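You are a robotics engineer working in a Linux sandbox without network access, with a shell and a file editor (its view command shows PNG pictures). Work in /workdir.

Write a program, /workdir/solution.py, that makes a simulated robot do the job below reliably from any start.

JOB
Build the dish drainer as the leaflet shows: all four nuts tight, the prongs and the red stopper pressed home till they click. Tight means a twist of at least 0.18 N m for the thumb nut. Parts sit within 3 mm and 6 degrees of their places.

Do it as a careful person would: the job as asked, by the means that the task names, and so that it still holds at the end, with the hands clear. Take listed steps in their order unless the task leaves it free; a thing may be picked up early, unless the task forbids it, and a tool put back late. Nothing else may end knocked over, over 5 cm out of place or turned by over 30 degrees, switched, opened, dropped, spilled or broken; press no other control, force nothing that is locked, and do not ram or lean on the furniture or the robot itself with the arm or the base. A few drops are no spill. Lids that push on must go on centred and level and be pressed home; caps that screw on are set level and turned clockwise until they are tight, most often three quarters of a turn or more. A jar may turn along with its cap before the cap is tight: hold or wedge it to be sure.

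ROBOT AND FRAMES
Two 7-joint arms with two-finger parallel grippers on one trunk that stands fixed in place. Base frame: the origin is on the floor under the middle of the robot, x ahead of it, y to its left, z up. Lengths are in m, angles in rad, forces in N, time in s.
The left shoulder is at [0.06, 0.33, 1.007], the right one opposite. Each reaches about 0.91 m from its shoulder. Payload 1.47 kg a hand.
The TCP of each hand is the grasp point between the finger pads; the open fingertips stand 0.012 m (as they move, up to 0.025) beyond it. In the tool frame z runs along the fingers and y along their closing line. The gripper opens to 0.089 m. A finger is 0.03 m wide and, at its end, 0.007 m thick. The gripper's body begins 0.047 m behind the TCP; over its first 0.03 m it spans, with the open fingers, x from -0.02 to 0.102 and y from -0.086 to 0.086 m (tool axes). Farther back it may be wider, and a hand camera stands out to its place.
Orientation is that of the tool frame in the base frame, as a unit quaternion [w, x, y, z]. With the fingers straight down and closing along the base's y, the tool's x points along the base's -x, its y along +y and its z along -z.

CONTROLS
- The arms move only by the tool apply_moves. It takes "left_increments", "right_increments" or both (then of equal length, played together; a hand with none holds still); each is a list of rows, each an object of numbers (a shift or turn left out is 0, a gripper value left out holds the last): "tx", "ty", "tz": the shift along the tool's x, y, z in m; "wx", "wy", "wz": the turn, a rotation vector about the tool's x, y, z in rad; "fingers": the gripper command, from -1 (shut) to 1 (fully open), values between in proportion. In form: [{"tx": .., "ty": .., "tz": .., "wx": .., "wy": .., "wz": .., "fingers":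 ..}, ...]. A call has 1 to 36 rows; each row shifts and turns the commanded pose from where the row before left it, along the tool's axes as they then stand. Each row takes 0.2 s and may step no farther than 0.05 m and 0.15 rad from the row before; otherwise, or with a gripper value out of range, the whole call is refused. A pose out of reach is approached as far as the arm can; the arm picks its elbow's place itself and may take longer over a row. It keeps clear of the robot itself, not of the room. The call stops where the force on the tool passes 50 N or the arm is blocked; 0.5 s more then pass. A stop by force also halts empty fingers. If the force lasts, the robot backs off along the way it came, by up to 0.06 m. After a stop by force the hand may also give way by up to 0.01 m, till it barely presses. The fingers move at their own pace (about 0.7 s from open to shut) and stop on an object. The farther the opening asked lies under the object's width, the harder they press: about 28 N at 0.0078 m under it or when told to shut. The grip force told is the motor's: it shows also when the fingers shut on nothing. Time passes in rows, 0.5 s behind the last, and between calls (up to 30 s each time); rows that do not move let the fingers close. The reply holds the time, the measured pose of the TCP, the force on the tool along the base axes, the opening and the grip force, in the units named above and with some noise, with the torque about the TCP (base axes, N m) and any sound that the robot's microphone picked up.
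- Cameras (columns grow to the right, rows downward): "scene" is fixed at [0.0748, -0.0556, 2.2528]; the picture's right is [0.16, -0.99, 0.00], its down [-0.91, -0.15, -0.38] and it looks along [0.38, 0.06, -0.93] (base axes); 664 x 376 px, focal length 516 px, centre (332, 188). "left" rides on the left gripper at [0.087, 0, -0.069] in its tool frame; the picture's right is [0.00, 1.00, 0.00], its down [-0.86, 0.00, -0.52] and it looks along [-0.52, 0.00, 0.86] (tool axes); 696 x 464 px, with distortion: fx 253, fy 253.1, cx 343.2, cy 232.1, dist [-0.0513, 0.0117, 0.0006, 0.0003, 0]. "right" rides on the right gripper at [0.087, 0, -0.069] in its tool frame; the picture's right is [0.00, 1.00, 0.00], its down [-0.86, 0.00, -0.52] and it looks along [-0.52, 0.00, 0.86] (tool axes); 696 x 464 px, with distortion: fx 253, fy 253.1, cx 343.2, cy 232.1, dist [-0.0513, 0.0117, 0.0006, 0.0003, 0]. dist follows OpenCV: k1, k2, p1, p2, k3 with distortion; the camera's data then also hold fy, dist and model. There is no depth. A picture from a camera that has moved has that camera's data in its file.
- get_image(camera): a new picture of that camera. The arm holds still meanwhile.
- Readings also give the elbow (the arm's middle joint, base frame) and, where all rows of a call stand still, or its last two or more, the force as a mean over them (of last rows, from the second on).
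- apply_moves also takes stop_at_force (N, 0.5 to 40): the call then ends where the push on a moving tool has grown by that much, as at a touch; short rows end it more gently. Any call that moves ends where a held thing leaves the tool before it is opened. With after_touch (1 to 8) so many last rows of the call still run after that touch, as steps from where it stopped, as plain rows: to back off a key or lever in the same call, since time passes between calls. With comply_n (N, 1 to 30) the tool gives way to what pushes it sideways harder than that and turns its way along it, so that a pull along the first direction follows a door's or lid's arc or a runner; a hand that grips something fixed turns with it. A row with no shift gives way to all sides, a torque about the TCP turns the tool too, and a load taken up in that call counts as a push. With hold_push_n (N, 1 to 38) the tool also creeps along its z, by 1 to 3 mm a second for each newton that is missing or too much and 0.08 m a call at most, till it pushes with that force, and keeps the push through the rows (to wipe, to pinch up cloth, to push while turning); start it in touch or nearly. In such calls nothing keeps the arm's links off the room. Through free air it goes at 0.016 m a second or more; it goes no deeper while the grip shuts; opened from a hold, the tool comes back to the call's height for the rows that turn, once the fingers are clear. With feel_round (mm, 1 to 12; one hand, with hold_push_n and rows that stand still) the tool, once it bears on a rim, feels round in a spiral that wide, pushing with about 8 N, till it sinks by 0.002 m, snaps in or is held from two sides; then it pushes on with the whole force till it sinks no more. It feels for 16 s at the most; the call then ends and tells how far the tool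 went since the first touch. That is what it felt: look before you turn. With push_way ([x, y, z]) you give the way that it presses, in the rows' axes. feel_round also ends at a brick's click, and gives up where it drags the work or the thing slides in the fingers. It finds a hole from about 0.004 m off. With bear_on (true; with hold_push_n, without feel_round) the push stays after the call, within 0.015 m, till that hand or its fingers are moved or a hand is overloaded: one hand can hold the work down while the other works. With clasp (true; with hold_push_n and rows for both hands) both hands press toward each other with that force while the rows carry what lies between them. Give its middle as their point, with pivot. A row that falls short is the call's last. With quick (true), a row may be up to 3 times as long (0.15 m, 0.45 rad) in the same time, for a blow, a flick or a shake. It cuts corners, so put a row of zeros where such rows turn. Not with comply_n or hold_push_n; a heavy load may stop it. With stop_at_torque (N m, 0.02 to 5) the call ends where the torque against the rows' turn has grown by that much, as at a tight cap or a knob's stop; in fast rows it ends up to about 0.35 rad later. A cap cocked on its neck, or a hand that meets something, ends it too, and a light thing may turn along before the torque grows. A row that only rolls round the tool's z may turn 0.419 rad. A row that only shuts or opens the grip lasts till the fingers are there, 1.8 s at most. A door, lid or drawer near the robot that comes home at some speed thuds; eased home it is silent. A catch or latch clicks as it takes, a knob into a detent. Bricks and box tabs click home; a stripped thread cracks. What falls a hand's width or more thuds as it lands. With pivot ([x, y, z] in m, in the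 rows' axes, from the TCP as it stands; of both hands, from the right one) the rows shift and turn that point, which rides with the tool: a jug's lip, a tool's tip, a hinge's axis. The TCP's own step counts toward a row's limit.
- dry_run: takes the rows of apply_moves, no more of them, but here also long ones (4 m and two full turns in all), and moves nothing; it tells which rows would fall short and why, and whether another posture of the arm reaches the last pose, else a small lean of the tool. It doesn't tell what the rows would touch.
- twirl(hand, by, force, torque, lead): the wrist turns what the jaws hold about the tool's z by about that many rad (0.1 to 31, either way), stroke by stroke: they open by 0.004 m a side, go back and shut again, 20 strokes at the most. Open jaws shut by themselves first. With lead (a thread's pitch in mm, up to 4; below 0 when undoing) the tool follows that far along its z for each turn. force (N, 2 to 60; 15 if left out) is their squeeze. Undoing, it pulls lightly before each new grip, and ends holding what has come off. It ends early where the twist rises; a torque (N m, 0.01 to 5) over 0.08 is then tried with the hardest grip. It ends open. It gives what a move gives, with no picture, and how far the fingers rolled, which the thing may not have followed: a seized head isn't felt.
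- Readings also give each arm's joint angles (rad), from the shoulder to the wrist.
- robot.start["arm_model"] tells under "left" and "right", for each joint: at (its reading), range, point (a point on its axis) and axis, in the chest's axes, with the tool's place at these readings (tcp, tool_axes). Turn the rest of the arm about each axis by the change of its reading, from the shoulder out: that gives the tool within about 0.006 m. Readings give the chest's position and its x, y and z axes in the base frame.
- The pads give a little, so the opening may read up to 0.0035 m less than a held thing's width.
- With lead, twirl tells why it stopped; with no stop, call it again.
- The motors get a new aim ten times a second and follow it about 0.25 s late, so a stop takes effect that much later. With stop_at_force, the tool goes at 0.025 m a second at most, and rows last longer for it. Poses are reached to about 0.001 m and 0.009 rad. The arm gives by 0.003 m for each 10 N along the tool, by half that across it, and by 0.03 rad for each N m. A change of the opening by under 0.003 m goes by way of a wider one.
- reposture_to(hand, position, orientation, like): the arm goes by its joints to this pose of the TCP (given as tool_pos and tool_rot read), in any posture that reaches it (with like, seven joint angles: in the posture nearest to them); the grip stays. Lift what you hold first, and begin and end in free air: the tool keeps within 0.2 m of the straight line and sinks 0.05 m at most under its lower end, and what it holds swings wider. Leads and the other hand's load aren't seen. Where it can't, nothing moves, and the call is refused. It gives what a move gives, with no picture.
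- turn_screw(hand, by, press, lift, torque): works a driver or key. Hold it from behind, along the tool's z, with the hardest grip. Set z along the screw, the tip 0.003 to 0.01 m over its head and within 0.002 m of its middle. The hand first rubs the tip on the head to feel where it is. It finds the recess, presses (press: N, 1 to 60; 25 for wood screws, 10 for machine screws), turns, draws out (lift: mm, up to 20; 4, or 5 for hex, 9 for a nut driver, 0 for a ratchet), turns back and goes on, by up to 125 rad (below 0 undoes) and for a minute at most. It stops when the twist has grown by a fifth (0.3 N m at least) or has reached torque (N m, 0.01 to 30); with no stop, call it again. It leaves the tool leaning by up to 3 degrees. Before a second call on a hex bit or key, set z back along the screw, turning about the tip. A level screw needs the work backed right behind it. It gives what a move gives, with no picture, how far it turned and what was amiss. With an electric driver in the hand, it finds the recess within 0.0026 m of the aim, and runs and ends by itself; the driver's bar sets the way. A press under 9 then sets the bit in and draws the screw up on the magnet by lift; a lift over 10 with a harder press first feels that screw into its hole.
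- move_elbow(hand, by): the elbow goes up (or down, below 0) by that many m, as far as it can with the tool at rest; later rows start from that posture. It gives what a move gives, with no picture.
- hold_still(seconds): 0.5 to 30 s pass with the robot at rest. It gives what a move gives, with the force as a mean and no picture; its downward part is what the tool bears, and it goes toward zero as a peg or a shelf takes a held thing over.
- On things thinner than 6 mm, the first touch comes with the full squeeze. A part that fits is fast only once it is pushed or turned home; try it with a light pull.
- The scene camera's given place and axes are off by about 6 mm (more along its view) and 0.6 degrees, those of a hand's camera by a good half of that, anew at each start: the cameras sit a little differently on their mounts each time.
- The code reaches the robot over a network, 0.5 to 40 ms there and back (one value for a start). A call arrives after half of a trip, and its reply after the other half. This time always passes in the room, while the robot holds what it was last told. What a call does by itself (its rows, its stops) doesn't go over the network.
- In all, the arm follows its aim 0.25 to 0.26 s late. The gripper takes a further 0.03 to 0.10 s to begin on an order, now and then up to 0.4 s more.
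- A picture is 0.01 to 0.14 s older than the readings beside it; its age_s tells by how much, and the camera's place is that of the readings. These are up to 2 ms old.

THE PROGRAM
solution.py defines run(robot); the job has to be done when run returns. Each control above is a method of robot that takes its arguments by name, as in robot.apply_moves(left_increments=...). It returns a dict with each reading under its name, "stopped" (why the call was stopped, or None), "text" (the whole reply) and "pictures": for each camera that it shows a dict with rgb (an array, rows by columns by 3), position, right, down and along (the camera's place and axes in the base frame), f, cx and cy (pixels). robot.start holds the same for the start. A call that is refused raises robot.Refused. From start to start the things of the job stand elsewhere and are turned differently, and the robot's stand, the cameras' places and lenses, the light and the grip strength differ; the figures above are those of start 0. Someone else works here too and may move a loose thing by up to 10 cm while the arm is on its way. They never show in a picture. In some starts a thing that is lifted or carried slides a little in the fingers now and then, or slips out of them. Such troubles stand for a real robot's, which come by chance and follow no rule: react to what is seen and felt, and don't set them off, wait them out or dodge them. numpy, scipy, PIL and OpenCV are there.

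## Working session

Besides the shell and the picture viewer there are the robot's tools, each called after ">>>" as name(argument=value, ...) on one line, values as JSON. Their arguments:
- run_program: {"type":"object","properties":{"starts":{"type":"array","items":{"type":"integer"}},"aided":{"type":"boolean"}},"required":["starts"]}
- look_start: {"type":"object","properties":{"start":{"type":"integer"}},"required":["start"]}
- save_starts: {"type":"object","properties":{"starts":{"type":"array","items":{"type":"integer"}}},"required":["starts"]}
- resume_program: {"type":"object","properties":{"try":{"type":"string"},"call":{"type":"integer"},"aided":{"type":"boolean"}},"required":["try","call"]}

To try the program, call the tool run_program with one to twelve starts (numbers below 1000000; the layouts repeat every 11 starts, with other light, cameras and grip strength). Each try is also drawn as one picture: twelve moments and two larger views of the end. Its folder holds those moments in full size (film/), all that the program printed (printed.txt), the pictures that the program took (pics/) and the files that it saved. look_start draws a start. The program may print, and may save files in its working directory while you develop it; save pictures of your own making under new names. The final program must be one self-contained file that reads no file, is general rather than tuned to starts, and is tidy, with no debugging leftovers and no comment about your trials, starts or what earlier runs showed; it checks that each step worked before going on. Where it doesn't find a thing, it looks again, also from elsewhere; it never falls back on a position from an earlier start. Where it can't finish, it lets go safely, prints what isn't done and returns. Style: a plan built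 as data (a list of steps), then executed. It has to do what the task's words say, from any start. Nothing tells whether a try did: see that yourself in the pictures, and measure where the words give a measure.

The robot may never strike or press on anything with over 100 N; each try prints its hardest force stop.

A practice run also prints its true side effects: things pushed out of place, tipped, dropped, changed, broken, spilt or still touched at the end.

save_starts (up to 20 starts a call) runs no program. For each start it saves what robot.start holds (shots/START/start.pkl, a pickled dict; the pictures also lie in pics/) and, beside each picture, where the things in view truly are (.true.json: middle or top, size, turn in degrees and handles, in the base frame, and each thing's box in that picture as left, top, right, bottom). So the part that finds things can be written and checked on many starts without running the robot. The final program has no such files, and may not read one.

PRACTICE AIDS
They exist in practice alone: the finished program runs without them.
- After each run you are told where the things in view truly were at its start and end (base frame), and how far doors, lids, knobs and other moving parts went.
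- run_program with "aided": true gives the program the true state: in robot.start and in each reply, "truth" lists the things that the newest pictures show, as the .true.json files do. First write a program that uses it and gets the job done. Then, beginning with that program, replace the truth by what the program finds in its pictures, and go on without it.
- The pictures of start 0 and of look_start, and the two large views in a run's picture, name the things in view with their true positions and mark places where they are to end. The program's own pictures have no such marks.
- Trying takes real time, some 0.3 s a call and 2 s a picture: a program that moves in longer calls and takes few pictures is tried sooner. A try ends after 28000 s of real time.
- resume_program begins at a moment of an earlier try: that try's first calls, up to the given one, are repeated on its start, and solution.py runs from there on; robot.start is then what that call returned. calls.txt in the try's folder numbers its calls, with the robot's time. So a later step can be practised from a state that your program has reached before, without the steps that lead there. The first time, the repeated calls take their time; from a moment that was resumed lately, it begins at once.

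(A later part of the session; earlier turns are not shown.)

>>> run_program(starts=[232,233,234,235,236,237,238,239,240,241,243,244], aided=false)

```text
start 232: the program ran to its end; ended at 1434 s after 797 calls; force stops 0; side effects: none; picture: runs/035_start232/film.png
truly, at the start (base frame, m): drainer base middle [0.699, -0.097, 0.764], turned -89.0 degrees; beech rail middle [0.645, 0.15, 0.752], turned 0.0 degrees; beech rail middle [0.645, 0.205, 0.752], turned 0.0 degrees; plate hoop middle [0.72, -0.316, 0.791], turned -90.0 degrees; plate hoop middle [0.72, -0.355, 0.791], turned -90.0 degrees; plate hoop middle [0.72, -0.392, 0.791], turned -90.0 degrees; plate hoop middle [0.72, -0.431, 0.791], turned -90.0 degrees; plate hoop middle [0.72, -0.468, 0.791], turned -90.0 degrees; plate hoop middle [0.72, -0.506, 0.791], turned -90.0 degrees; cutlery cup middle [0.783, -0.604, 0.784], turned -87.0 degrees; cutlery cup middle [0.522, -0.481, 0.788], turned 103.0 degrees; thumb nut middle [0.521, 0.283, 0.752], turned -70.0 degrees; thumb nut middle [0.834, 0.335, 0.748], turned -48.0 degrees; thumb nut middle [0.574, 0.268, 0.752], turned -95.0 degrees; thumb nut middle [0.504, 0.397, 0.748], turned 154.0 degrees; glass prong middle [0.486, -0.065, 0.783], turned 179.0 degrees
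truly, at the end (base frame, m): drainer base middle [0.623, -0.093, 0.764], turned -88.0 degrees; beech rail middle [0.663, 0.175, 0.752], turned 2.0 degrees; beech rail middle [0.645, 0.205, 0.752], turned 0.0 degrees; plate hoop middle [0.72, -0.316, 0.791], turned -90.0 degrees; plate hoop middle [0.72, -0.355, 0.791], turned -90.0 degrees; plate hoop middle [0.72, -0.392, 0.791], turned -90.0 degrees; plate hoop middle [0.72, -0.43, 0.791], turned -90.0 degrees; plate hoop middle [0.72, -0.468, 0.791], turned -90.0 degrees; plate hoop middle [0.72, -0.506, 0.791], turned -90.0 degrees; cutlery cup middle [0.783, -0.604, 0.784], turned -87.0 degrees; cutlery cup middle [0.522, -0.481, 0.788], turned 103.0 degrees; thumb nut middle [0.834, 0.335, 0.748], turned -48.0 degrees; thumb nut middle [0.569, 0.4, 0.748], turned -170.0 degrees; glass prong middle [0.55, -0.339, 0.787], turned 148.0 degrees; glass prong middle [0.789, 0.08, 0.783], turned 19.0 degrees; glass prong middle [0.629, 0.4, 0.783], turned 142.0 degrees
Trouble in fitting rail 1 of 2: the rail isn't where it was
Trouble in fitting rail 1 of 2: no hand can bring a rail to its place
Trouble in fitting rail 1 of 2: no hand can bring a rail to its place
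Trouble in fitting rail 1 of 2: no hand can bring a rail to its place
Trouble in fitting rail 1 of 2: no hand can bring a rail to its place
Trouble in fitting rail 1 of 2: no hand can bring a rail to its place
Trouble in fitting rail 1 of 2: no hand can bring a rail to its place
Trouble in fitting rail 1 of 2: no hand can bring a rail to its place
Not done: fitting rail 1 of 2, fitting rail 2 of 2, fitting nut 1 of 4, tightening nut 1 of 4, fitting nut 2 of 4, tightening nut 2 of 4, fitting nut 3 of 4, tightening nut 3 of 4, fitting nut 4 of 4, tightening nut 4 of 4, placing the base for the hoops, fitting hoop 1 of 6, fitting hoop 2 of 6, fitting hoop 3 of 6, fitting hoop 4 of 6, fitting hoop 5 of 6, fitting hoop 6 of 6, fitting stopper 1 of 1, fitting green cup 1 of 1, fitting pink cup 1 of 1, fitting prong 1 of 3, fitting prong 2 of 3, fitting prong 3 of 3, straightening hoop 6, straightening hoop 5, straightening hoop 4, straightening hoop 3, straightening hoop 2, straightening hoop 1, checking the drainer, taking the hands away

start 233: the program ran to its end; ended at 1555 s after 1141 calls; force stops 0; side effects: none; picture: runs/035_start233/film.png
truly, at the start (base frame, m): drainer base middle [0.535, 0.057, 0.764], turned -93.0 degrees; beech rail middle [0.545, 0.3, 0.752], turned 0.0 degrees; beech rail middle [0.545, 0.355, 0.752], turned 0.0 degrees; plate hoop middle [0.62, -0.167, 0.791], turned -90.0 degrees; plate hoop middle [0.62, -0.205, 0.791], turned -90.0 degrees; plate hoop middle [0.62, -0.243, 0.791], turned -90.0 degrees; plate hoop middle [0.62, -0.281, 0.791], turned -90.0 degrees; plate hoop middle [0.62, -0.319, 0.791], turned -90.0 degrees; plate hoop middle [0.62, -0.357, 0.791], turned -90.0 degrees; cutlery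 cup middle [0.544, -0.461, 0.784], turned -151.0 degrees; cutlery cup middle [0.853, -0.269, 0.784], turned -172.0 degrees; thumb nut middle [0.467, 0.468, 0.752], turned 51.0 degrees; thumb nut middle [0.738, 0.289, 0.748], turned -149.0 degrees; thumb nut middle [0.804, 0.437, 0.748], turned -145.0 degrees; thumb nut middle [0.518, 0.491, 0.752], turned 72.0 degrees; glass prong middle [0.369, 0.266, 0.783], turned 130.0 degrees
truly, at the end (base frame, m): drainer base middle [0.531, 0.058, 0.764], turned -93.0 degrees; beech rail middle [0.505, 0.095, 0.768], turned -93.0 degrees; beech rail middle [0.615, 0.09, 0.768], turned -93.0 degrees; plate hoop middle [0.557, 0.017, 0.807], turned -92.0 degrees; plate hoop middle [0.558, 0.048, 0.807], turned -92.0 degrees; plate hoop middle [0.559, 0.078, 0.807], turned -92.0 degrees; plate hoop middle [0.561, 0.108, 0.807], turned -92.0 degrees; plate hoop middle [0.564, 0.168, 0.807], turned -92.0 degrees; plate hoop middle [0.562, 0.138, 0.807], turned -92.0 degrees; cutlery cup middle [0.598, -0.072, 0.792], turned -94.0 degrees; cutlery cup middle [0.515, -0.069, 0.792], turned -175.0 degrees; thumb nut middle [0.62, 0.2, 0.784], turned -53.0 degrees; thumb nut middle [0.61, -0.02, 0.784], turned 155.0 degrees; thumb nut middle [0.5, -0.015, 0.784], turned 139.0 degrees; thumb nut middle [0.51, 0.205, 0.784], turned -55.0 degrees; glass prong middle [0.447, 0.102, 0.792], turned 112.0 degrees
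Trouble in fitting nut 2 of 4: the nut isn't where it was
Trouble in fitting prong 3 of 3: the prong wouldn't go into its place
The dish drainer is built.

start 234: the program ran to its end; ended at 1315 s after 901 calls; force stops 0; side effects: none; picture: runs/035_start234/film.png
truly, at the start (base frame, m): drainer base middle [0.484, -0.002, 0.764], turned 6.0 degrees; beech rail middle [0.495, 0.2, 0.752], turned 0.0 degrees; beech rail middle [0.495, 0.255, 0.752], turned 0.0 degrees; plate hoop middle [0.59, -0.26, 0.791], turned -93.0 degrees; plate hoop middle [0.588, -0.298, 0.791], turned -93.0 degrees; plate hoop middle [0.586, -0.336, 0.791], turned -93.0 degrees; plate hoop middle [0.585, -0.374, 0.791], turned -93.0 degrees; plate hoop middle [0.583, -0.412, 0.791], turned -93.0 degrees; plate hoop middle [0.581, -0.45, 0.791], turned -93.0 degrees; cutlery cup middle [0.475, -0.344, 0.788], turned 178.0 degrees; cutlery cup middle [0.548, -0.562, 0.784], turned 170.0 degrees; thumb nut middle [0.525, 0.473, 0.748], turned 13.0 degrees; thumb nut middle [0.663, 0.397, 0.748], turned 151.0 degrees; thumb nut middle [0.367, 0.312, 0.752], turned 84.0 degrees; thumb nut middle [0.501, 0.385, 0.752], turned -142.0 degrees; glass prong middle [0.628, 0.3, 0.787], turned 91.0 degrees
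truly, at the end (base frame, m): drainer base middle [0.484, -0.001, 0.764], turned 6.0 degrees; beech rail middle [0.451, -0.032, 0.768], turned 6.0 degrees; beech rail middle [0.441, 0.077, 0.768], turned 6.0 degrees; plate hoop middle [0.401, 0.018, 0.807], turned 6.0 degrees; plate hoop middle [0.371, 0.015, 0.807], turned 6.0 degrees; plate hoop middle [0.431, 0.021, 0.807], turned 6.0 degrees; plate hoop middle [0.461, 0.024, 0.807], turned 6.0 degrees; plate hoop middle [0.491, 0.027, 0.807], turned 6.0 degrees; plate hoop middle [0.52, 0.03, 0.807], turned 6.0 degrees; cutlery cup middle [0.602, 0.084, 0.792], turned -149.0 degrees; cutlery cup middle [0.611, 0.003, 0.792], turned -110.0 degrees; thumb nut middle [0.331, 0.066, 0.784], turned -34.0 degrees; thumb nut middle [0.561, -0.021, 0.784], turned 71.0 degrees; thumb nut middle [0.55, 0.089, 0.784], turned 38.0 degrees; thumb nut middle [0.342, -0.044, 0.784], turned -125.0 degrees; glass prong middle [0.533, -0.082, 0.792], turned 53.0 degrees
The dish drainer is built.

start 235: the program ran to its end; ended at 1311 s after 893 calls; force stops 0; side effects: none; picture: runs/035_start235/film.png
truly, at the start (base frame, m): drainer base middle [0.682, 0.021, 0.764], turned -90.0 degrees; beech rail middle [0.645, 0.25, 0.752], turned 0.0 degrees; beech rail middle [0.645, 0.305, 0.752], turned 0.0 degrees; plate hoop middle [0.72, -0.216, 0.791], turned -90.0 degrees; plate hoop middle [0.72, -0.255, 0.791], turned -90.0 degrees; plate hoop middle [0.72, -0.292, 0.791], turned -90.0 degrees; plate hoop middle [0.72, -0.331, 0.791], turned -90.0 degrees; plate hoop middle [0.72, -0.368, 0.791], turned -90.0 degrees; plate hoop middle [0.72, -0.406, 0.791], turned -90.0 degrees; cutlery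 cup middle [0.504, -0.111, 0.784], turned -4.0 degrees; cutlery cup middle [0.612, -0.27, 0.788], turned 148.0 degrees; thumb nut middle [0.673, 0.433, 0.752], turned -29.0 degrees; thumb nut middle [0.469, 0.266, 0.748], turned 145.0 degrees; thumb nut middle [0.56, 0.375, 0.752], turned -53.0 degrees; thumb nut middle [0.655, 0.378, 0.752], turned 90.0 degrees; glass prong middle [0.462, 0.383, 0.783], turned -117.0 degrees
truly, at the end (base frame, m): drainer base middle [0.615, 0.023, 0.764], turned -89.0 degrees; beech rail middle [0.587, 0.059, 0.768], turned -89.0 degrees; beech rail middle [0.697, 0.061, 0.768], turned -89.0 degrees; plate hoop middle [0.642, 0.045, 0.807], turned -88.0 degrees; plate hoop middle [0.642, 0.075, 0.807], turned -88.0 degrees; plate hoop middle [0.641, 0.135, 0.807], turned -88.0 degrees; plate hoop middle [0.642, 0.104, 0.807], turned -88.0 degrees; plate hoop middle [0.643, 0.014, 0.807], turned -88.0 degrees; plate hoop middle [0.643, -0.015, 0.807], turned -88.0 degrees; cutlery cup middle [0.688, -0.102, 0.792], turned -18.0 degrees; cutlery cup middle [0.607, -0.104, 0.792], turned 163.0 degrees; thumb nut middle [0.586, 0.169, 0.784], turned 35.0 degrees; thumb nut middle [0.588, -0.051, 0.784], turned 102.0 degrees; thumb nut middle [0.696, 0.17, 0.784], turned -84.0 degrees; thumb nut middle [0.698, -0.05, 0.784], turned 17.0 degrees; glass prong middle [0.529, 0.062, 0.792], turned -147.0 degrees
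The dish drainer is built.

start 236: the program ran to its end; ended at 1198 s after 756 calls; force stops 0; side effects: dr nut4 on the floor; picture: runs/035_start236/film.png
truly, at the start (base frame, m): drainer base middle [0.562, 0.059, 0.764], turned -87.0 degrees; beech rail middle [0.545, 0.3, 0.752], turned 0.0 degrees; beech rail middle [0.545, 0.355, 0.752], turned 0.0 degrees; plate hoop middle [0.62, -0.166, 0.791], turned -90.0 degrees; plate hoop middle [0.62, -0.205, 0.791], turned -90.0 degrees; plate hoop middle [0.62, -0.243, 0.791], turned -90.0 degrees; plate hoop middle [0.62, -0.281, 0.791], turned -90.0 degrees; plate hoop middle [0.62, -0.318, 0.791], turned -90.0 degrees; plate hoop middle [0.62, -0.356, 0.791], turned -90.0 degrees; cutlery cup middle [0.589, -0.459, 0.784], turned 168.0 degrees; cutlery cup middle [0.388, 0.136, 0.784], turned 90.0 degrees; thumb nut middle [0.527, 0.591, 0.748], turned 121.0 degrees; thumb nut middle [0.769, 0.349, 0.748], turned 48.0 degrees; thumb nut middle [0.629, 0.454, 0.752], turned -36.0 degrees; thumb nut middle [0.664, 0.403, 0.752], turned 151.0 degrees; glass prong middle [0.474, 0.586, 0.783], turned 65.0 degrees
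truly, at the end (base frame, m): drainer base middle [0.563, 0.06, 0.764], turned -87.0 degrees; beech rail middle [0.643, 0.1, 0.768], turned -87.0 degrees; beech rail middle [0.532, 0.094, 0.768], turned -87.0 degrees; plate hoop middle [0.62, -0.166, 0.791], turned -90.0 degrees; plate hoop middle [0.62, -0.205, 0.791], turned -90.0 degrees; plate hoop middle [0.62, -0.243, 0.791], turned -90.0 degrees; plate hoop middle [0.62, -0.281, 0.791], turned -90.0 degrees; plate hoop middle [0.62, -0.318, 0.791], turned -90.0 degrees; plate hoop middle [0.62, -0.356, 0.791], turned -90.0 degrees; cutlery cup middle [0.589, -0.459, 0.784], turned 168.0 degrees; cutlery cup middle [0.388, 0.136, 0.784], turned 90.0 degrees; thumb nut middle [0.527, 0.205, 0.784], turned 62.0 degrees; thumb nut middle [0.648, -0.009, 0.784], turned -22.0 degrees; thumb nut middle [0.637, 0.21, 0.784], turned -94.0 degrees; glass prong middle [0.474, 0.586, 0.783], turned 65.0 degrees; glass prong middle [0.59, 0.401, 0.787], turned -28.0 degrees
Trouble in fitting nut 2 of 4: the nut slid in the fingers
Trouble in fitting nut 2 of 4: a nut isn't in its place
Trouble in fitting nut 4 of 4: the right arm fell short: stopped in row 4 (right hand): the arm was blocked (forearm on something outside); the commanded pose is now the measured one
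Trouble in fitting nut 4 of 4: the right arm fell short: stopped in row 5 (right hand): the arm was blocked (forearm on something outside); the commanded pose is now the measured one
Trouble in fitting nut 4 of 4: no hand can bring a nut to its place
Trouble in fitting nut 4 of 4: no hand can bring a nut to its place
Trouble in fitting nut 4 of 4: no hand can bring a nut to its place
Trouble in fitting nut 4 of 4: no hand can bring a nut to its place
Trouble in fitting nut 4 of 4: no hand can bring a nut to its place
Trouble in fitting nut 4 of 4: no hand can bring a nut to its place
Not done: fitting nut 4 of 4, tightening nut 4 of 4, placing the base for the hoops, fitting hoop 1 of 6, fitting hoop 2 of 6, fitting hoop 3 of 6, fitting hoop 4 of 6, fitting hoop 5 of 6, fitting hoop 6 of 6, fitting stopper 1 of 1, fitting green cup 1 of 1, fitting pink cup 1 of 1, fitting prong 1 of 3, fitting prong 2 of 3, fitting prong 3 of 3, straightening hoop 6, straightening hoop 5, straightening hoop 4, straightening hoop 3, straightening hoop 2, straightening hoop 1, checking the drainer, taking the hands away

start 237: the program ran to its end; ended at 1454 s after 1049 calls; force stops 0; side effects: none; picture: runs/035_start237/film.png
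truly, at the start (base frame, m): drainer base middle [0.635, -0.038, 0.764], turned -87.0 degrees; beech rail middle [0.595, 0.2, 0.752], turned 0.0 degrees; beech rail middle [0.595, 0.255, 0.752], turned 0.0 degrees; plate hoop middle [0.67, -0.266, 0.791], turned -90.0 degrees; plate hoop middle [0.67, -0.304, 0.791], turned -90.0 degrees; plate hoop middle [0.67, -0.343, 0.791], turned -90.0 degrees; plate hoop middle [0.67, -0.381, 0.791], turned -90.0 degrees; plate hoop middle [0.67, -0.418, 0.791], turned -90.0 degrees; plate hoop middle [0.67, -0.456, 0.791], turned -90.0 degrees; cutlery cup middle [0.554, -0.279, 0.788], turned 8.0 degrees; cutlery cup middle [0.447, -0.128, 0.784], turned 4.0 degrees; thumb nut middle [0.64, 0.463, 0.748], turned 127.0 degrees; thumb nut middle [0.478, 0.337, 0.752], turned 110.0 degrees; thumb nut middle [0.808, 0.345, 0.748], turned 177.0 degrees; thumb nut middle [0.491, 0.388, 0.752], turned 115.0 degrees; glass prong middle [0.628, 0.321, 0.787], turned -178.0 degrees
truly, at the end (base frame, m): drainer base middle [0.595, -0.035, 0.764], turned -88.0 degrees; beech rail middle [0.566, -0.001, 0.768], turned -87.0 degrees; beech rail middle [0.676, 0.004, 0.768], turned -87.0 degrees; plate hoop middle [0.619, 0.047, 0.807], turned -87.0 degrees; plate hoop middle [0.618, 0.077, 0.807], turned -87.0 degrees; plate hoop middle [0.62, 0.017, 0.807], turned -87.0 degrees; plate hoop middle [0.621, -0.013, 0.807], turned -87.0 degrees; plate hoop middle [0.623, -0.043, 0.807], turned -87.0 degrees; plate hoop middle [0.625, -0.073, 0.807], turned -87.0 degrees; cutlery cup middle [0.673, -0.158, 0.792], turned -4.0 degrees; cutlery cup middle [0.591, -0.162, 0.792], turned 5.0 degrees; thumb nut middle [0.67, 0.114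, 0.784], turned 82.0 degrees; thumb nut middle [0.561, 0.109, 0.784], turned 32.0 degrees; thumb nut middle [0.68, -0.106, 0.784], turned 120.0 degrees; thumb nut middle [0.57, -0.11, 0.784], turned -33.0 degrees; glass prong middle [0.511, -0.079, 0.792], turned 139.0 degrees
Trouble in checking the drainer: a hoop leans
Trouble in checking the drainer: a hoop leans
The dish drainer is built.

start 238: the program ran to its end; ended at 1456 s after 1041 calls; force stops 0; side effects: none; picture: runs/035_start238/film.png
truly, at the start (base frame, m): drainer base middle [0.448, 0.062, 0.764], turned -89.0 degrees; beech rail middle [0.395, 0.3, 0.752], turned 0.0 degrees; beech rail middle [0.395, 0.355, 0.752], turned 0.0 degrees; plate hoop middle [0.47, -0.166, 0.791], turned -90.0 degrees; plate hoop middle [0.47, -0.205, 0.791], turned -90.0 degrees; plate hoop middle [0.47, -0.243, 0.791], turned -90.0 degrees; plate hoop middle [0.47, -0.281, 0.791], turned -90.0 degrees; plate hoop middle [0.47, -0.318, 0.791], turned -90.0 degrees; plate hoop middle [0.47, -0.356, 0.791], turned -90.0 degrees; cutlery cup middle [0.529, -0.443, 0.784], turned 177.0 degrees; cutlery cup middle [0.352, -0.269, 0.788], turned -169.0 degrees; thumb nut middle [0.363, 0.413, 0.752], turned -44.0 degrees; thumb nut middle [0.675, 0.434, 0.748], turned 108.0 degrees; thumb nut middle [0.21, 0.205, 0.748], turned -88.0 degrees; thumb nut middle [0.265, 0.582, 0.748], turned -57.0 degrees; glass prong middle [0.219, 0.353, 0.783], turned -17.0 degrees
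truly, at the end (base frame, m): drainer base middle [0.449, 0.061, 0.764], turned -89.0 degrees; beech rail middle [0.421, 0.096, 0.768], turned -89.0 degrees; beech rail middle [0.531, 0.099, 0.768], turned -89.0 degrees; plate hoop middle [0.478, 0.023, 0.807], turned -88.0 degrees; plate hoop middle [0.477, 0.052, 0.807], turned -88.0 degrees; plate hoop middle [0.477, 0.082, 0.807], turned -88.0 degrees; plate hoop middle [0.475, 0.112, 0.807], turned -88.0 degrees; plate hoop middle [0.475, 0.172, 0.807], turned -88.0 degrees; plate hoop middle [0.475, 0.142, 0.807], turned -88.0 degrees; cutlery cup middle [0.524, -0.066, 0.792], turned -136.0 degrees; cutlery cup middle [0.443, -0.066, 0.792], turned -140.0 degrees; thumb nut middle [0.529, 0.208, 0.784], turned -92.0 degrees; thumb nut middle [0.533, -0.012, 0.784], turned 50.0 degrees; thumb nut middle [0.423, -0.014, 0.784], turned -105.0 degrees; thumb nut middle [0.419, 0.206, 0.784], turned -134.0 degrees; glass prong middle [0.361, 0.179, 0.792], turned -151.0 degrees
Trouble in checking the drainer: a hoop leans
The dish drainer is built.

start 239: the program ran to its end; ended at 1378 s after 982 calls; force stops 0; side effects: none; picture: runs/035_start239/film.png
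truly, at the start (base frame, m): drainer base middle [0.593, 0.051, 0.764], turned -89.0 degrees; beech rail middle [0.545, 0.3, 0.752], turned 0.0 degrees; beech rail middle [0.545, 0.355, 0.752], turned 0.0 degrees; plate hoop middle [0.62, -0.166, 0.791], turned -90.0 degrees; plate hoop middle [0.62, -0.205, 0.791], turned -90.0 degrees; plate hoop middle [0.62, -0.243, 0.791], turned -90.0 degrees; plate hoop middle [0.62, -0.281, 0.791], turned -90.0 degrees; plate hoop middle [0.62, -0.318, 0.791], turned -90.0 degrees; plate hoop middle [0.62, -0.356, 0.791], turned -90.0 degrees; cutlery cup middle [0.398, 0.049, 0.784], turned -14.0 degrees; cutlery cup middle [0.584, -0.438, 0.784], turned -67.0 degrees; thumb nut middle [0.375, 0.33, 0.748], turned 71.0 degrees; thumb nut middle [0.504, 0.445, 0.752], turned -54.0 degrees; thumb nut middle [0.417, 0.161, 0.748], turned -75.0 degrees; thumb nut middle [0.596, 0.576, 0.748], turned 51.0 degrees; glass prong middle [0.569, 0.485, 0.787], turned -4.0 degrees
truly, at the end (base frame, m): drainer base middle [0.591, 0.055, 0.764], turned -90.0 degrees; beech rail middle [0.564, 0.091, 0.768], turned -90.0 degrees; beech rail middle [0.673, 0.09, 0.768], turned -90.0 degrees; plate hoop middle [0.618, 0.165, 0.807], turned -90.0 degrees; plate hoop middle [0.617, 0.015, 0.807], turned -90.0 degrees; plate hoop middle [0.619, 0.047, 0.807], turned -90.0 degrees; plate hoop middle [0.619, 0.075, 0.807], turned -90.0 degrees; plate hoop middle [0.619, 0.135, 0.807], turned -90.0 degrees; plate hoop middle [0.619, 0.106, 0.807], turned -90.0 degrees; cutlery cup middle [0.662, -0.073, 0.792], turned -28.0 degrees; cutlery cup middle [0.581, -0.072, 0.792], turned -23.0 degrees; thumb nut middle [0.562, -0.019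, 0.784], turned 24.0 degrees; thumb nut middle [0.672, -0.02, 0.784], turned -114.0 degrees; thumb nut middle [0.564, 0.201, 0.784], turned -97.0 degrees; thumb nut middle [0.674, 0.2, 0.784], turned -8.0 degrees; glass prong middle [0.505, 0.015, 0.792], turned -49.0 degrees
The dish drainer is built.

start 240: the program ran to its end; ended at 1434 s after 824 calls; force stops 0; side effects: none; picture: runs/035_start240/film.png
truly, at the start (base frame, m): drainer base middle [0.678, 0.055, 0.764], turned -87.0 degrees; beech rail middle [0.645, 0.3, 0.752], turned 0.0 degrees; beech rail middle [0.645, 0.355, 0.752], turned 0.0 degrees; plate hoop middle [0.724, -0.181, 0.791], turned -91.0 degrees; plate hoop middle [0.723, -0.219, 0.791], turned -91.0 degrees; plate hoop middle [0.723, -0.257, 0.791], turned -91.0 degrees; plate hoop middle [0.723, -0.295, 0.791], turned -91.0 degrees; plate hoop middle [0.722, -0.333, 0.791], turned -91.0 degrees; plate hoop middle [0.722, -0.371, 0.791], turned -91.0 degrees; cutlery cup middle [0.491, -0.004, 0.784], turned 14.0 degrees; cutlery cup middle [0.605, -0.222, 0.788], turned -50.0 degrees; thumb nut middle [0.497, 0.114, 0.748], turned -5.0 degrees; thumb nut middle [0.501, 0.215, 0.748], turned 97.0 degrees; thumb nut middle [0.459, 0.421, 0.748], turned -38.0 degrees; thumb nut middle [0.675, 0.438, 0.752], turned -81.0 degrees; glass prong middle [0.517, 0.569, 0.783], turned -74.0 degrees
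truly, at the end (base frame, m): drainer base middle [0.592, 0.055, 0.764], turned -87.0 degrees; beech rail middle [0.645, 0.3, 0.752], turned 0.0 degrees; beech rail middle [0.626, 0.332, 0.752], turned 0.0 degrees; plate hoop middle [0.724, -0.181, 0.791], turned -91.0 degrees; plate hoop middle [0.723, -0.219, 0.791], turned -91.0 degrees; plate hoop middle [0.723, -0.257, 0.791], turned -91.0 degrees; plate hoop middle [0.723, -0.295, 0.791], turned -91.0 degrees; plate hoop middle [0.722, -0.333, 0.791], turned -91.0 degrees; plate hoop middle [0.722, -0.371, 0.791], turned -91.0 degrees; cutlery cup middle [0.549, -0.279, 0.788], turned -1.0 degrees; cutlery cup middle [0.605, -0.222, 0.788], turned -50.0 degrees; thumb nut middle [0.459, 0.421, 0.748], turned -38.0 degrees; glass prong middle [0.517, 0.569, 0.783], turned -74.0 degrees; glass prong middle [0.531, 0.461, 0.787], turned -153.0 degrees; glass prong middle [0.684, 0.526, 0.783], turned -144.0 degrees; tea towel middle [0.25, -0.575, 0.999], its own corners [[0.466, -0.569, 0.847], [0.047, -0.563, 0.833], [0.038, -0.582, 0.852], [0.445, -0.591, 0.835]], 6% lying open
Trouble in fitting rail 1 of 2: the rail isn't where it was
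Trouble in fitting rail 1 of 2: no hand can bring a rail to its place
Trouble in fitting rail 1 of 2: no hand can bring a rail to its place
Trouble in fitting rail 1 of 2: no hand can bring a rail to its place
Trouble in fitting rail 1 of 2: no hand can bring a rail to its place
Trouble in fitting rail 1 of 2: no hand can bring a rail to its place
Trouble in fitting rail 1 of 2: no hand can bring a rail to its place
Trouble in fitting rail 1 of 2: no hand can bring a rail to its place
Not done: fitting rail 1 of 2, fitting rail 2 of 2, fitting nut 1 of 4, tightening nut 1 of 4, fitting nut 2 of 4, tightening nut 2 of 4, fitting nut 3 of 4, tightening nut 3 of 4, fitting nut 4 of 4, tightening nut 4 of 4, placing the base for the hoops, fitting hoop 1 of 6, fitting hoop 2 of 6, fitting hoop 3 of 6, fitting hoop 4 of 6, fitting hoop 5 of 6, fitting hoop 6 of 6, fitting stopper 1 of 1, fitting green cup 1 of 1, fitting pink cup 1 of 1, fitting prong 1 of 3, fitting prong 2 of 3, fitting prong 3 of 3, straightening hoop 6, straightening hoop 5, straightening hoop 4, straightening hoop 3, straightening hoop 2, straightening hoop 1, checking the drainer, taking the hands away

start 241: the program ran to its end; ended at 1384 s after 975 calls; force stops 0; side effects: none; picture: runs/035_start241/film.png
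truly, at the start (base frame, m): drainer base middle [0.647, 0.001, 0.764], turned -89.0 degrees; beech rail middle [0.583, 0.298, 0.752], turned -176.0 degrees; beech rail middle [0.415, 0.308, 0.748], turned 93.0 degrees; plate hoop middle [0.67, -0.216, 0.791], turned -90.0 degrees; plate hoop middle [0.67, -0.255, 0.791], turned -90.0 degrees; plate hoop middle [0.67, -0.293, 0.791], turned -90.0 degrees; plate hoop middle [0.67, -0.331, 0.791], turned -90.0 degrees; plate hoop middle [0.67, -0.368, 0.791], turned -90.0 degrees; plate hoop middle [0.67, -0.406, 0.791], turned -90.0 degrees; cutlery cup middle [0.538, -0.487, 0.784], turned 143.0 degrees; cutlery cup middle [0.442, -0.021, 0.784], turned -18.0 degrees; thumb nut middle [0.679, 0.376, 0.752], turned 65.0 degrees; thumb nut middle [0.471, 0.245, 0.752], turned 149.0 degrees; thumb nut middle [0.625, 0.512, 0.748], turned -16.0 degrees; thumb nut middle [0.678, 0.427, 0.752], turned -60.0 degrees; glass prong middle [0.84, 0.324, 0.783], turned 119.0 degrees
truly, at the end (base frame, m): drainer base middle [0.612, 0.005, 0.764], turned -88.0 degrees; beech rail middle [0.693, 0.044, 0.768], turned 92.0 degrees; beech rail middle [0.583, 0.04, 0.768], turned 92.0 degrees; plate hoop middle [0.639, 0.028, 0.807], turned -87.0 degrees; plate hoop middle [0.638, 0.057, 0.807], turned -87.0 degrees; plate hoop middle [0.635, 0.118, 0.807], turned -87.0 degrees; plate hoop middle [0.635, 0.087, 0.807], turned -87.0 degrees; plate hoop middle [0.64, -0.002, 0.807], turned -87.0 degrees; plate hoop middle [0.641, -0.032, 0.807], turned -87.0 degrees; cutlery cup middle [0.689, -0.119, 0.792], turned 174.0 degrees; cutlery cup middle [0.608, -0.122, 0.792], turned -32.0 degrees; thumb nut middle [0.697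, -0.066, 0.784], turned -11.0 degrees; thumb nut middle [0.587, -0.07, 0.784], turned -42.0 degrees; thumb nut middle [0.689, 0.154, 0.784], turned -98.0 degrees; thumb nut middle [0.579, 0.15, 0.784], turned -34.0 degrees; glass prong middle [0.522, 0.122, 0.792], turned 64.0 degrees
Trouble in checking the drainer: a hoop leans
Trouble in checking the drainer: a hoop leans
Trouble in checking the drainer: a hoop leans
The dish drainer is built.

start 243: the program ran to its end; ended at 1384 s after 964 calls; force stops 0; side effects: none; picture: runs/035_start243/film.png
truly, at the start (base frame, m): drainer base middle [0.699, -0.097, 0.764], turned -89.0 degrees; beech rail middle [0.645, 0.15, 0.752], turned 0.0 degrees; beech rail middle [0.645, 0.205, 0.752], turned 0.0 degrees; plate hoop middle [0.72, -0.316, 0.791], turned -90.0 degrees; plate hoop middle [0.72, -0.355, 0.791], turned -90.0 degrees; plate hoop middle [0.72, -0.392, 0.791], turned -90.0 degrees; plate hoop middle [0.72, -0.431, 0.791], turned -90.0 degrees; plate hoop middle [0.72, -0.468, 0.791], turned -90.0 degrees; plate hoop middle [0.72, -0.506, 0.791], turned -90.0 degrees; cutlery cup middle [0.783, -0.604, 0.784], turned -87.0 degrees; cutlery cup middle [0.522, -0.481, 0.788], turned 103.0 degrees; thumb nut middle [0.521, 0.283, 0.752], turned -70.0 degrees; thumb nut middle [0.834, 0.335, 0.748], turned -48.0 degrees; thumb nut middle [0.574, 0.268, 0.752], turned -95.0 degrees; thumb nut middle [0.504, 0.397, 0.748], turned 154.0 degrees; glass prong middle [0.486, -0.065, 0.783], turned 179.0 degrees
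truly, at the end (base frame, m): drainer base middle [0.619, -0.092, 0.764], turned -88.0 degrees; beech rail middle [0.7, -0.053, 0.768], turned 92.0 degrees; beech rail middle [0.59, -0.057, 0.768], turned -88.0 degrees; plate hoop middle [0.643, 0.02, 0.807], turned -87.0 degrees; plate hoop middle [0.643, -0.01, 0.807], turned -87.0 degrees; plate hoop middle [0.644, -0.04, 0.807], turned -87.0 degrees; plate hoop middle [0.645, -0.07, 0.807], turned -87.0 degrees; plate hoop middle [0.646, -0.1, 0.807], turned -87.0 degrees; plate hoop middle [0.647, -0.13, 0.807], turned -87.0 degrees; cutlery cup middle [0.695, -0.216, 0.792], turned -20.0 degrees; cutlery cup middle [0.613, -0.219, 0.792], turned 136.0 degrees; thumb nut middle [0.593, -0.166, 0.784], turned -127.0 degrees; thumb nut middle [0.703, -0.163, 0.784], turned -135.0 degrees; thumb nut middle [0.696, 0.057, 0.784], turned -140.0 degrees; thumb nut middle [0.586, 0.053, 0.784], turned 36.0 degrees; glass prong middle [0.534, -0.134, 0.792], turned 164.0 degrees
The dish drainer is built.

start 244: the program ran to its end; ended at 1304 s after 928 calls; force stops 0; side effects: none; picture: runs/035_start244/film.png
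truly, at the start (base frame, m): drainer base middle [0.535, 0.057, 0.764], turned -93.0 degrees; beech rail middle [0.545, 0.3, 0.752], turned 0.0 degrees; beech rail middle [0.545, 0.355, 0.752], turned 0.0 degrees; plate hoop middle [0.62, -0.166, 0.791], turned -90.0 degrees; plate hoop middle [0.62, -0.205, 0.791], turned -90.0 degrees; plate hoop middle [0.62, -0.243, 0.791], turned -90.0 degrees; plate hoop middle [0.62, -0.281, 0.791], turned -90.0 degrees; plate hoop middle [0.62, -0.318, 0.791], turned -90.0 degrees; plate hoop middle [0.62, -0.356, 0.791], turned -90.0 degrees; cutlery cup middle [0.544, -0.461, 0.784], turned -151.0 degrees; cutlery cup middle [0.854, -0.268, 0.784], turned -172.0 degrees; thumb nut middle [0.467, 0.468, 0.752], turned 51.0 degrees; thumb nut middle [0.738, 0.289, 0.748], turned -149.0 degrees; thumb nut middle [0.804, 0.437, 0.748], turned -145.0 degrees; thumb nut middle [0.518, 0.491, 0.752], turned 72.0 degrees; glass prong middle [0.369, 0.266, 0.783], turned 130.0 degrees
truly, at the end (base frame, m): drainer base middle [0.533, 0.061, 0.764], turned -93.0 degrees; beech rail middle [0.508, 0.099, 0.768], turned -93.0 degrees; beech rail middle [0.617, 0.093, 0.768], turned -93.0 degrees; plate hoop middle [0.559, 0.021, 0.807], turned -92.0 degrees; plate hoop middle [0.561, 0.051, 0.807], turned -92.0 degrees; plate hoop middle [0.562, 0.081, 0.807], turned -92.0 degrees; plate hoop middle [0.564, 0.111, 0.807], turned -92.0 degrees; plate hoop middle [0.567, 0.171, 0.807], turned -92.0 degrees; plate hoop middle [0.565, 0.141, 0.807], turned -92.0 degrees; cutlery cup middle [0.598, -0.069, 0.792], turned -93.0 degrees; cutlery cup middle [0.517, -0.065, 0.792], turned -174.0 degrees; thumb nut middle [0.623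, 0.203, 0.784], turned -55.0 degrees; thumb nut middle [0.611, -0.017, 0.784], turned 161.0 degrees; thumb nut middle [0.514, 0.209, 0.784], turned 138.0 degrees; thumb nut middle [0.501, -0.011, 0.784], turned -85.0 degrees; glass prong middle [0.45, 0.106, 0.792], turned 112.0 degrees
Trouble in checking the drainer: a hoop leans
The dish drainer is built.
```

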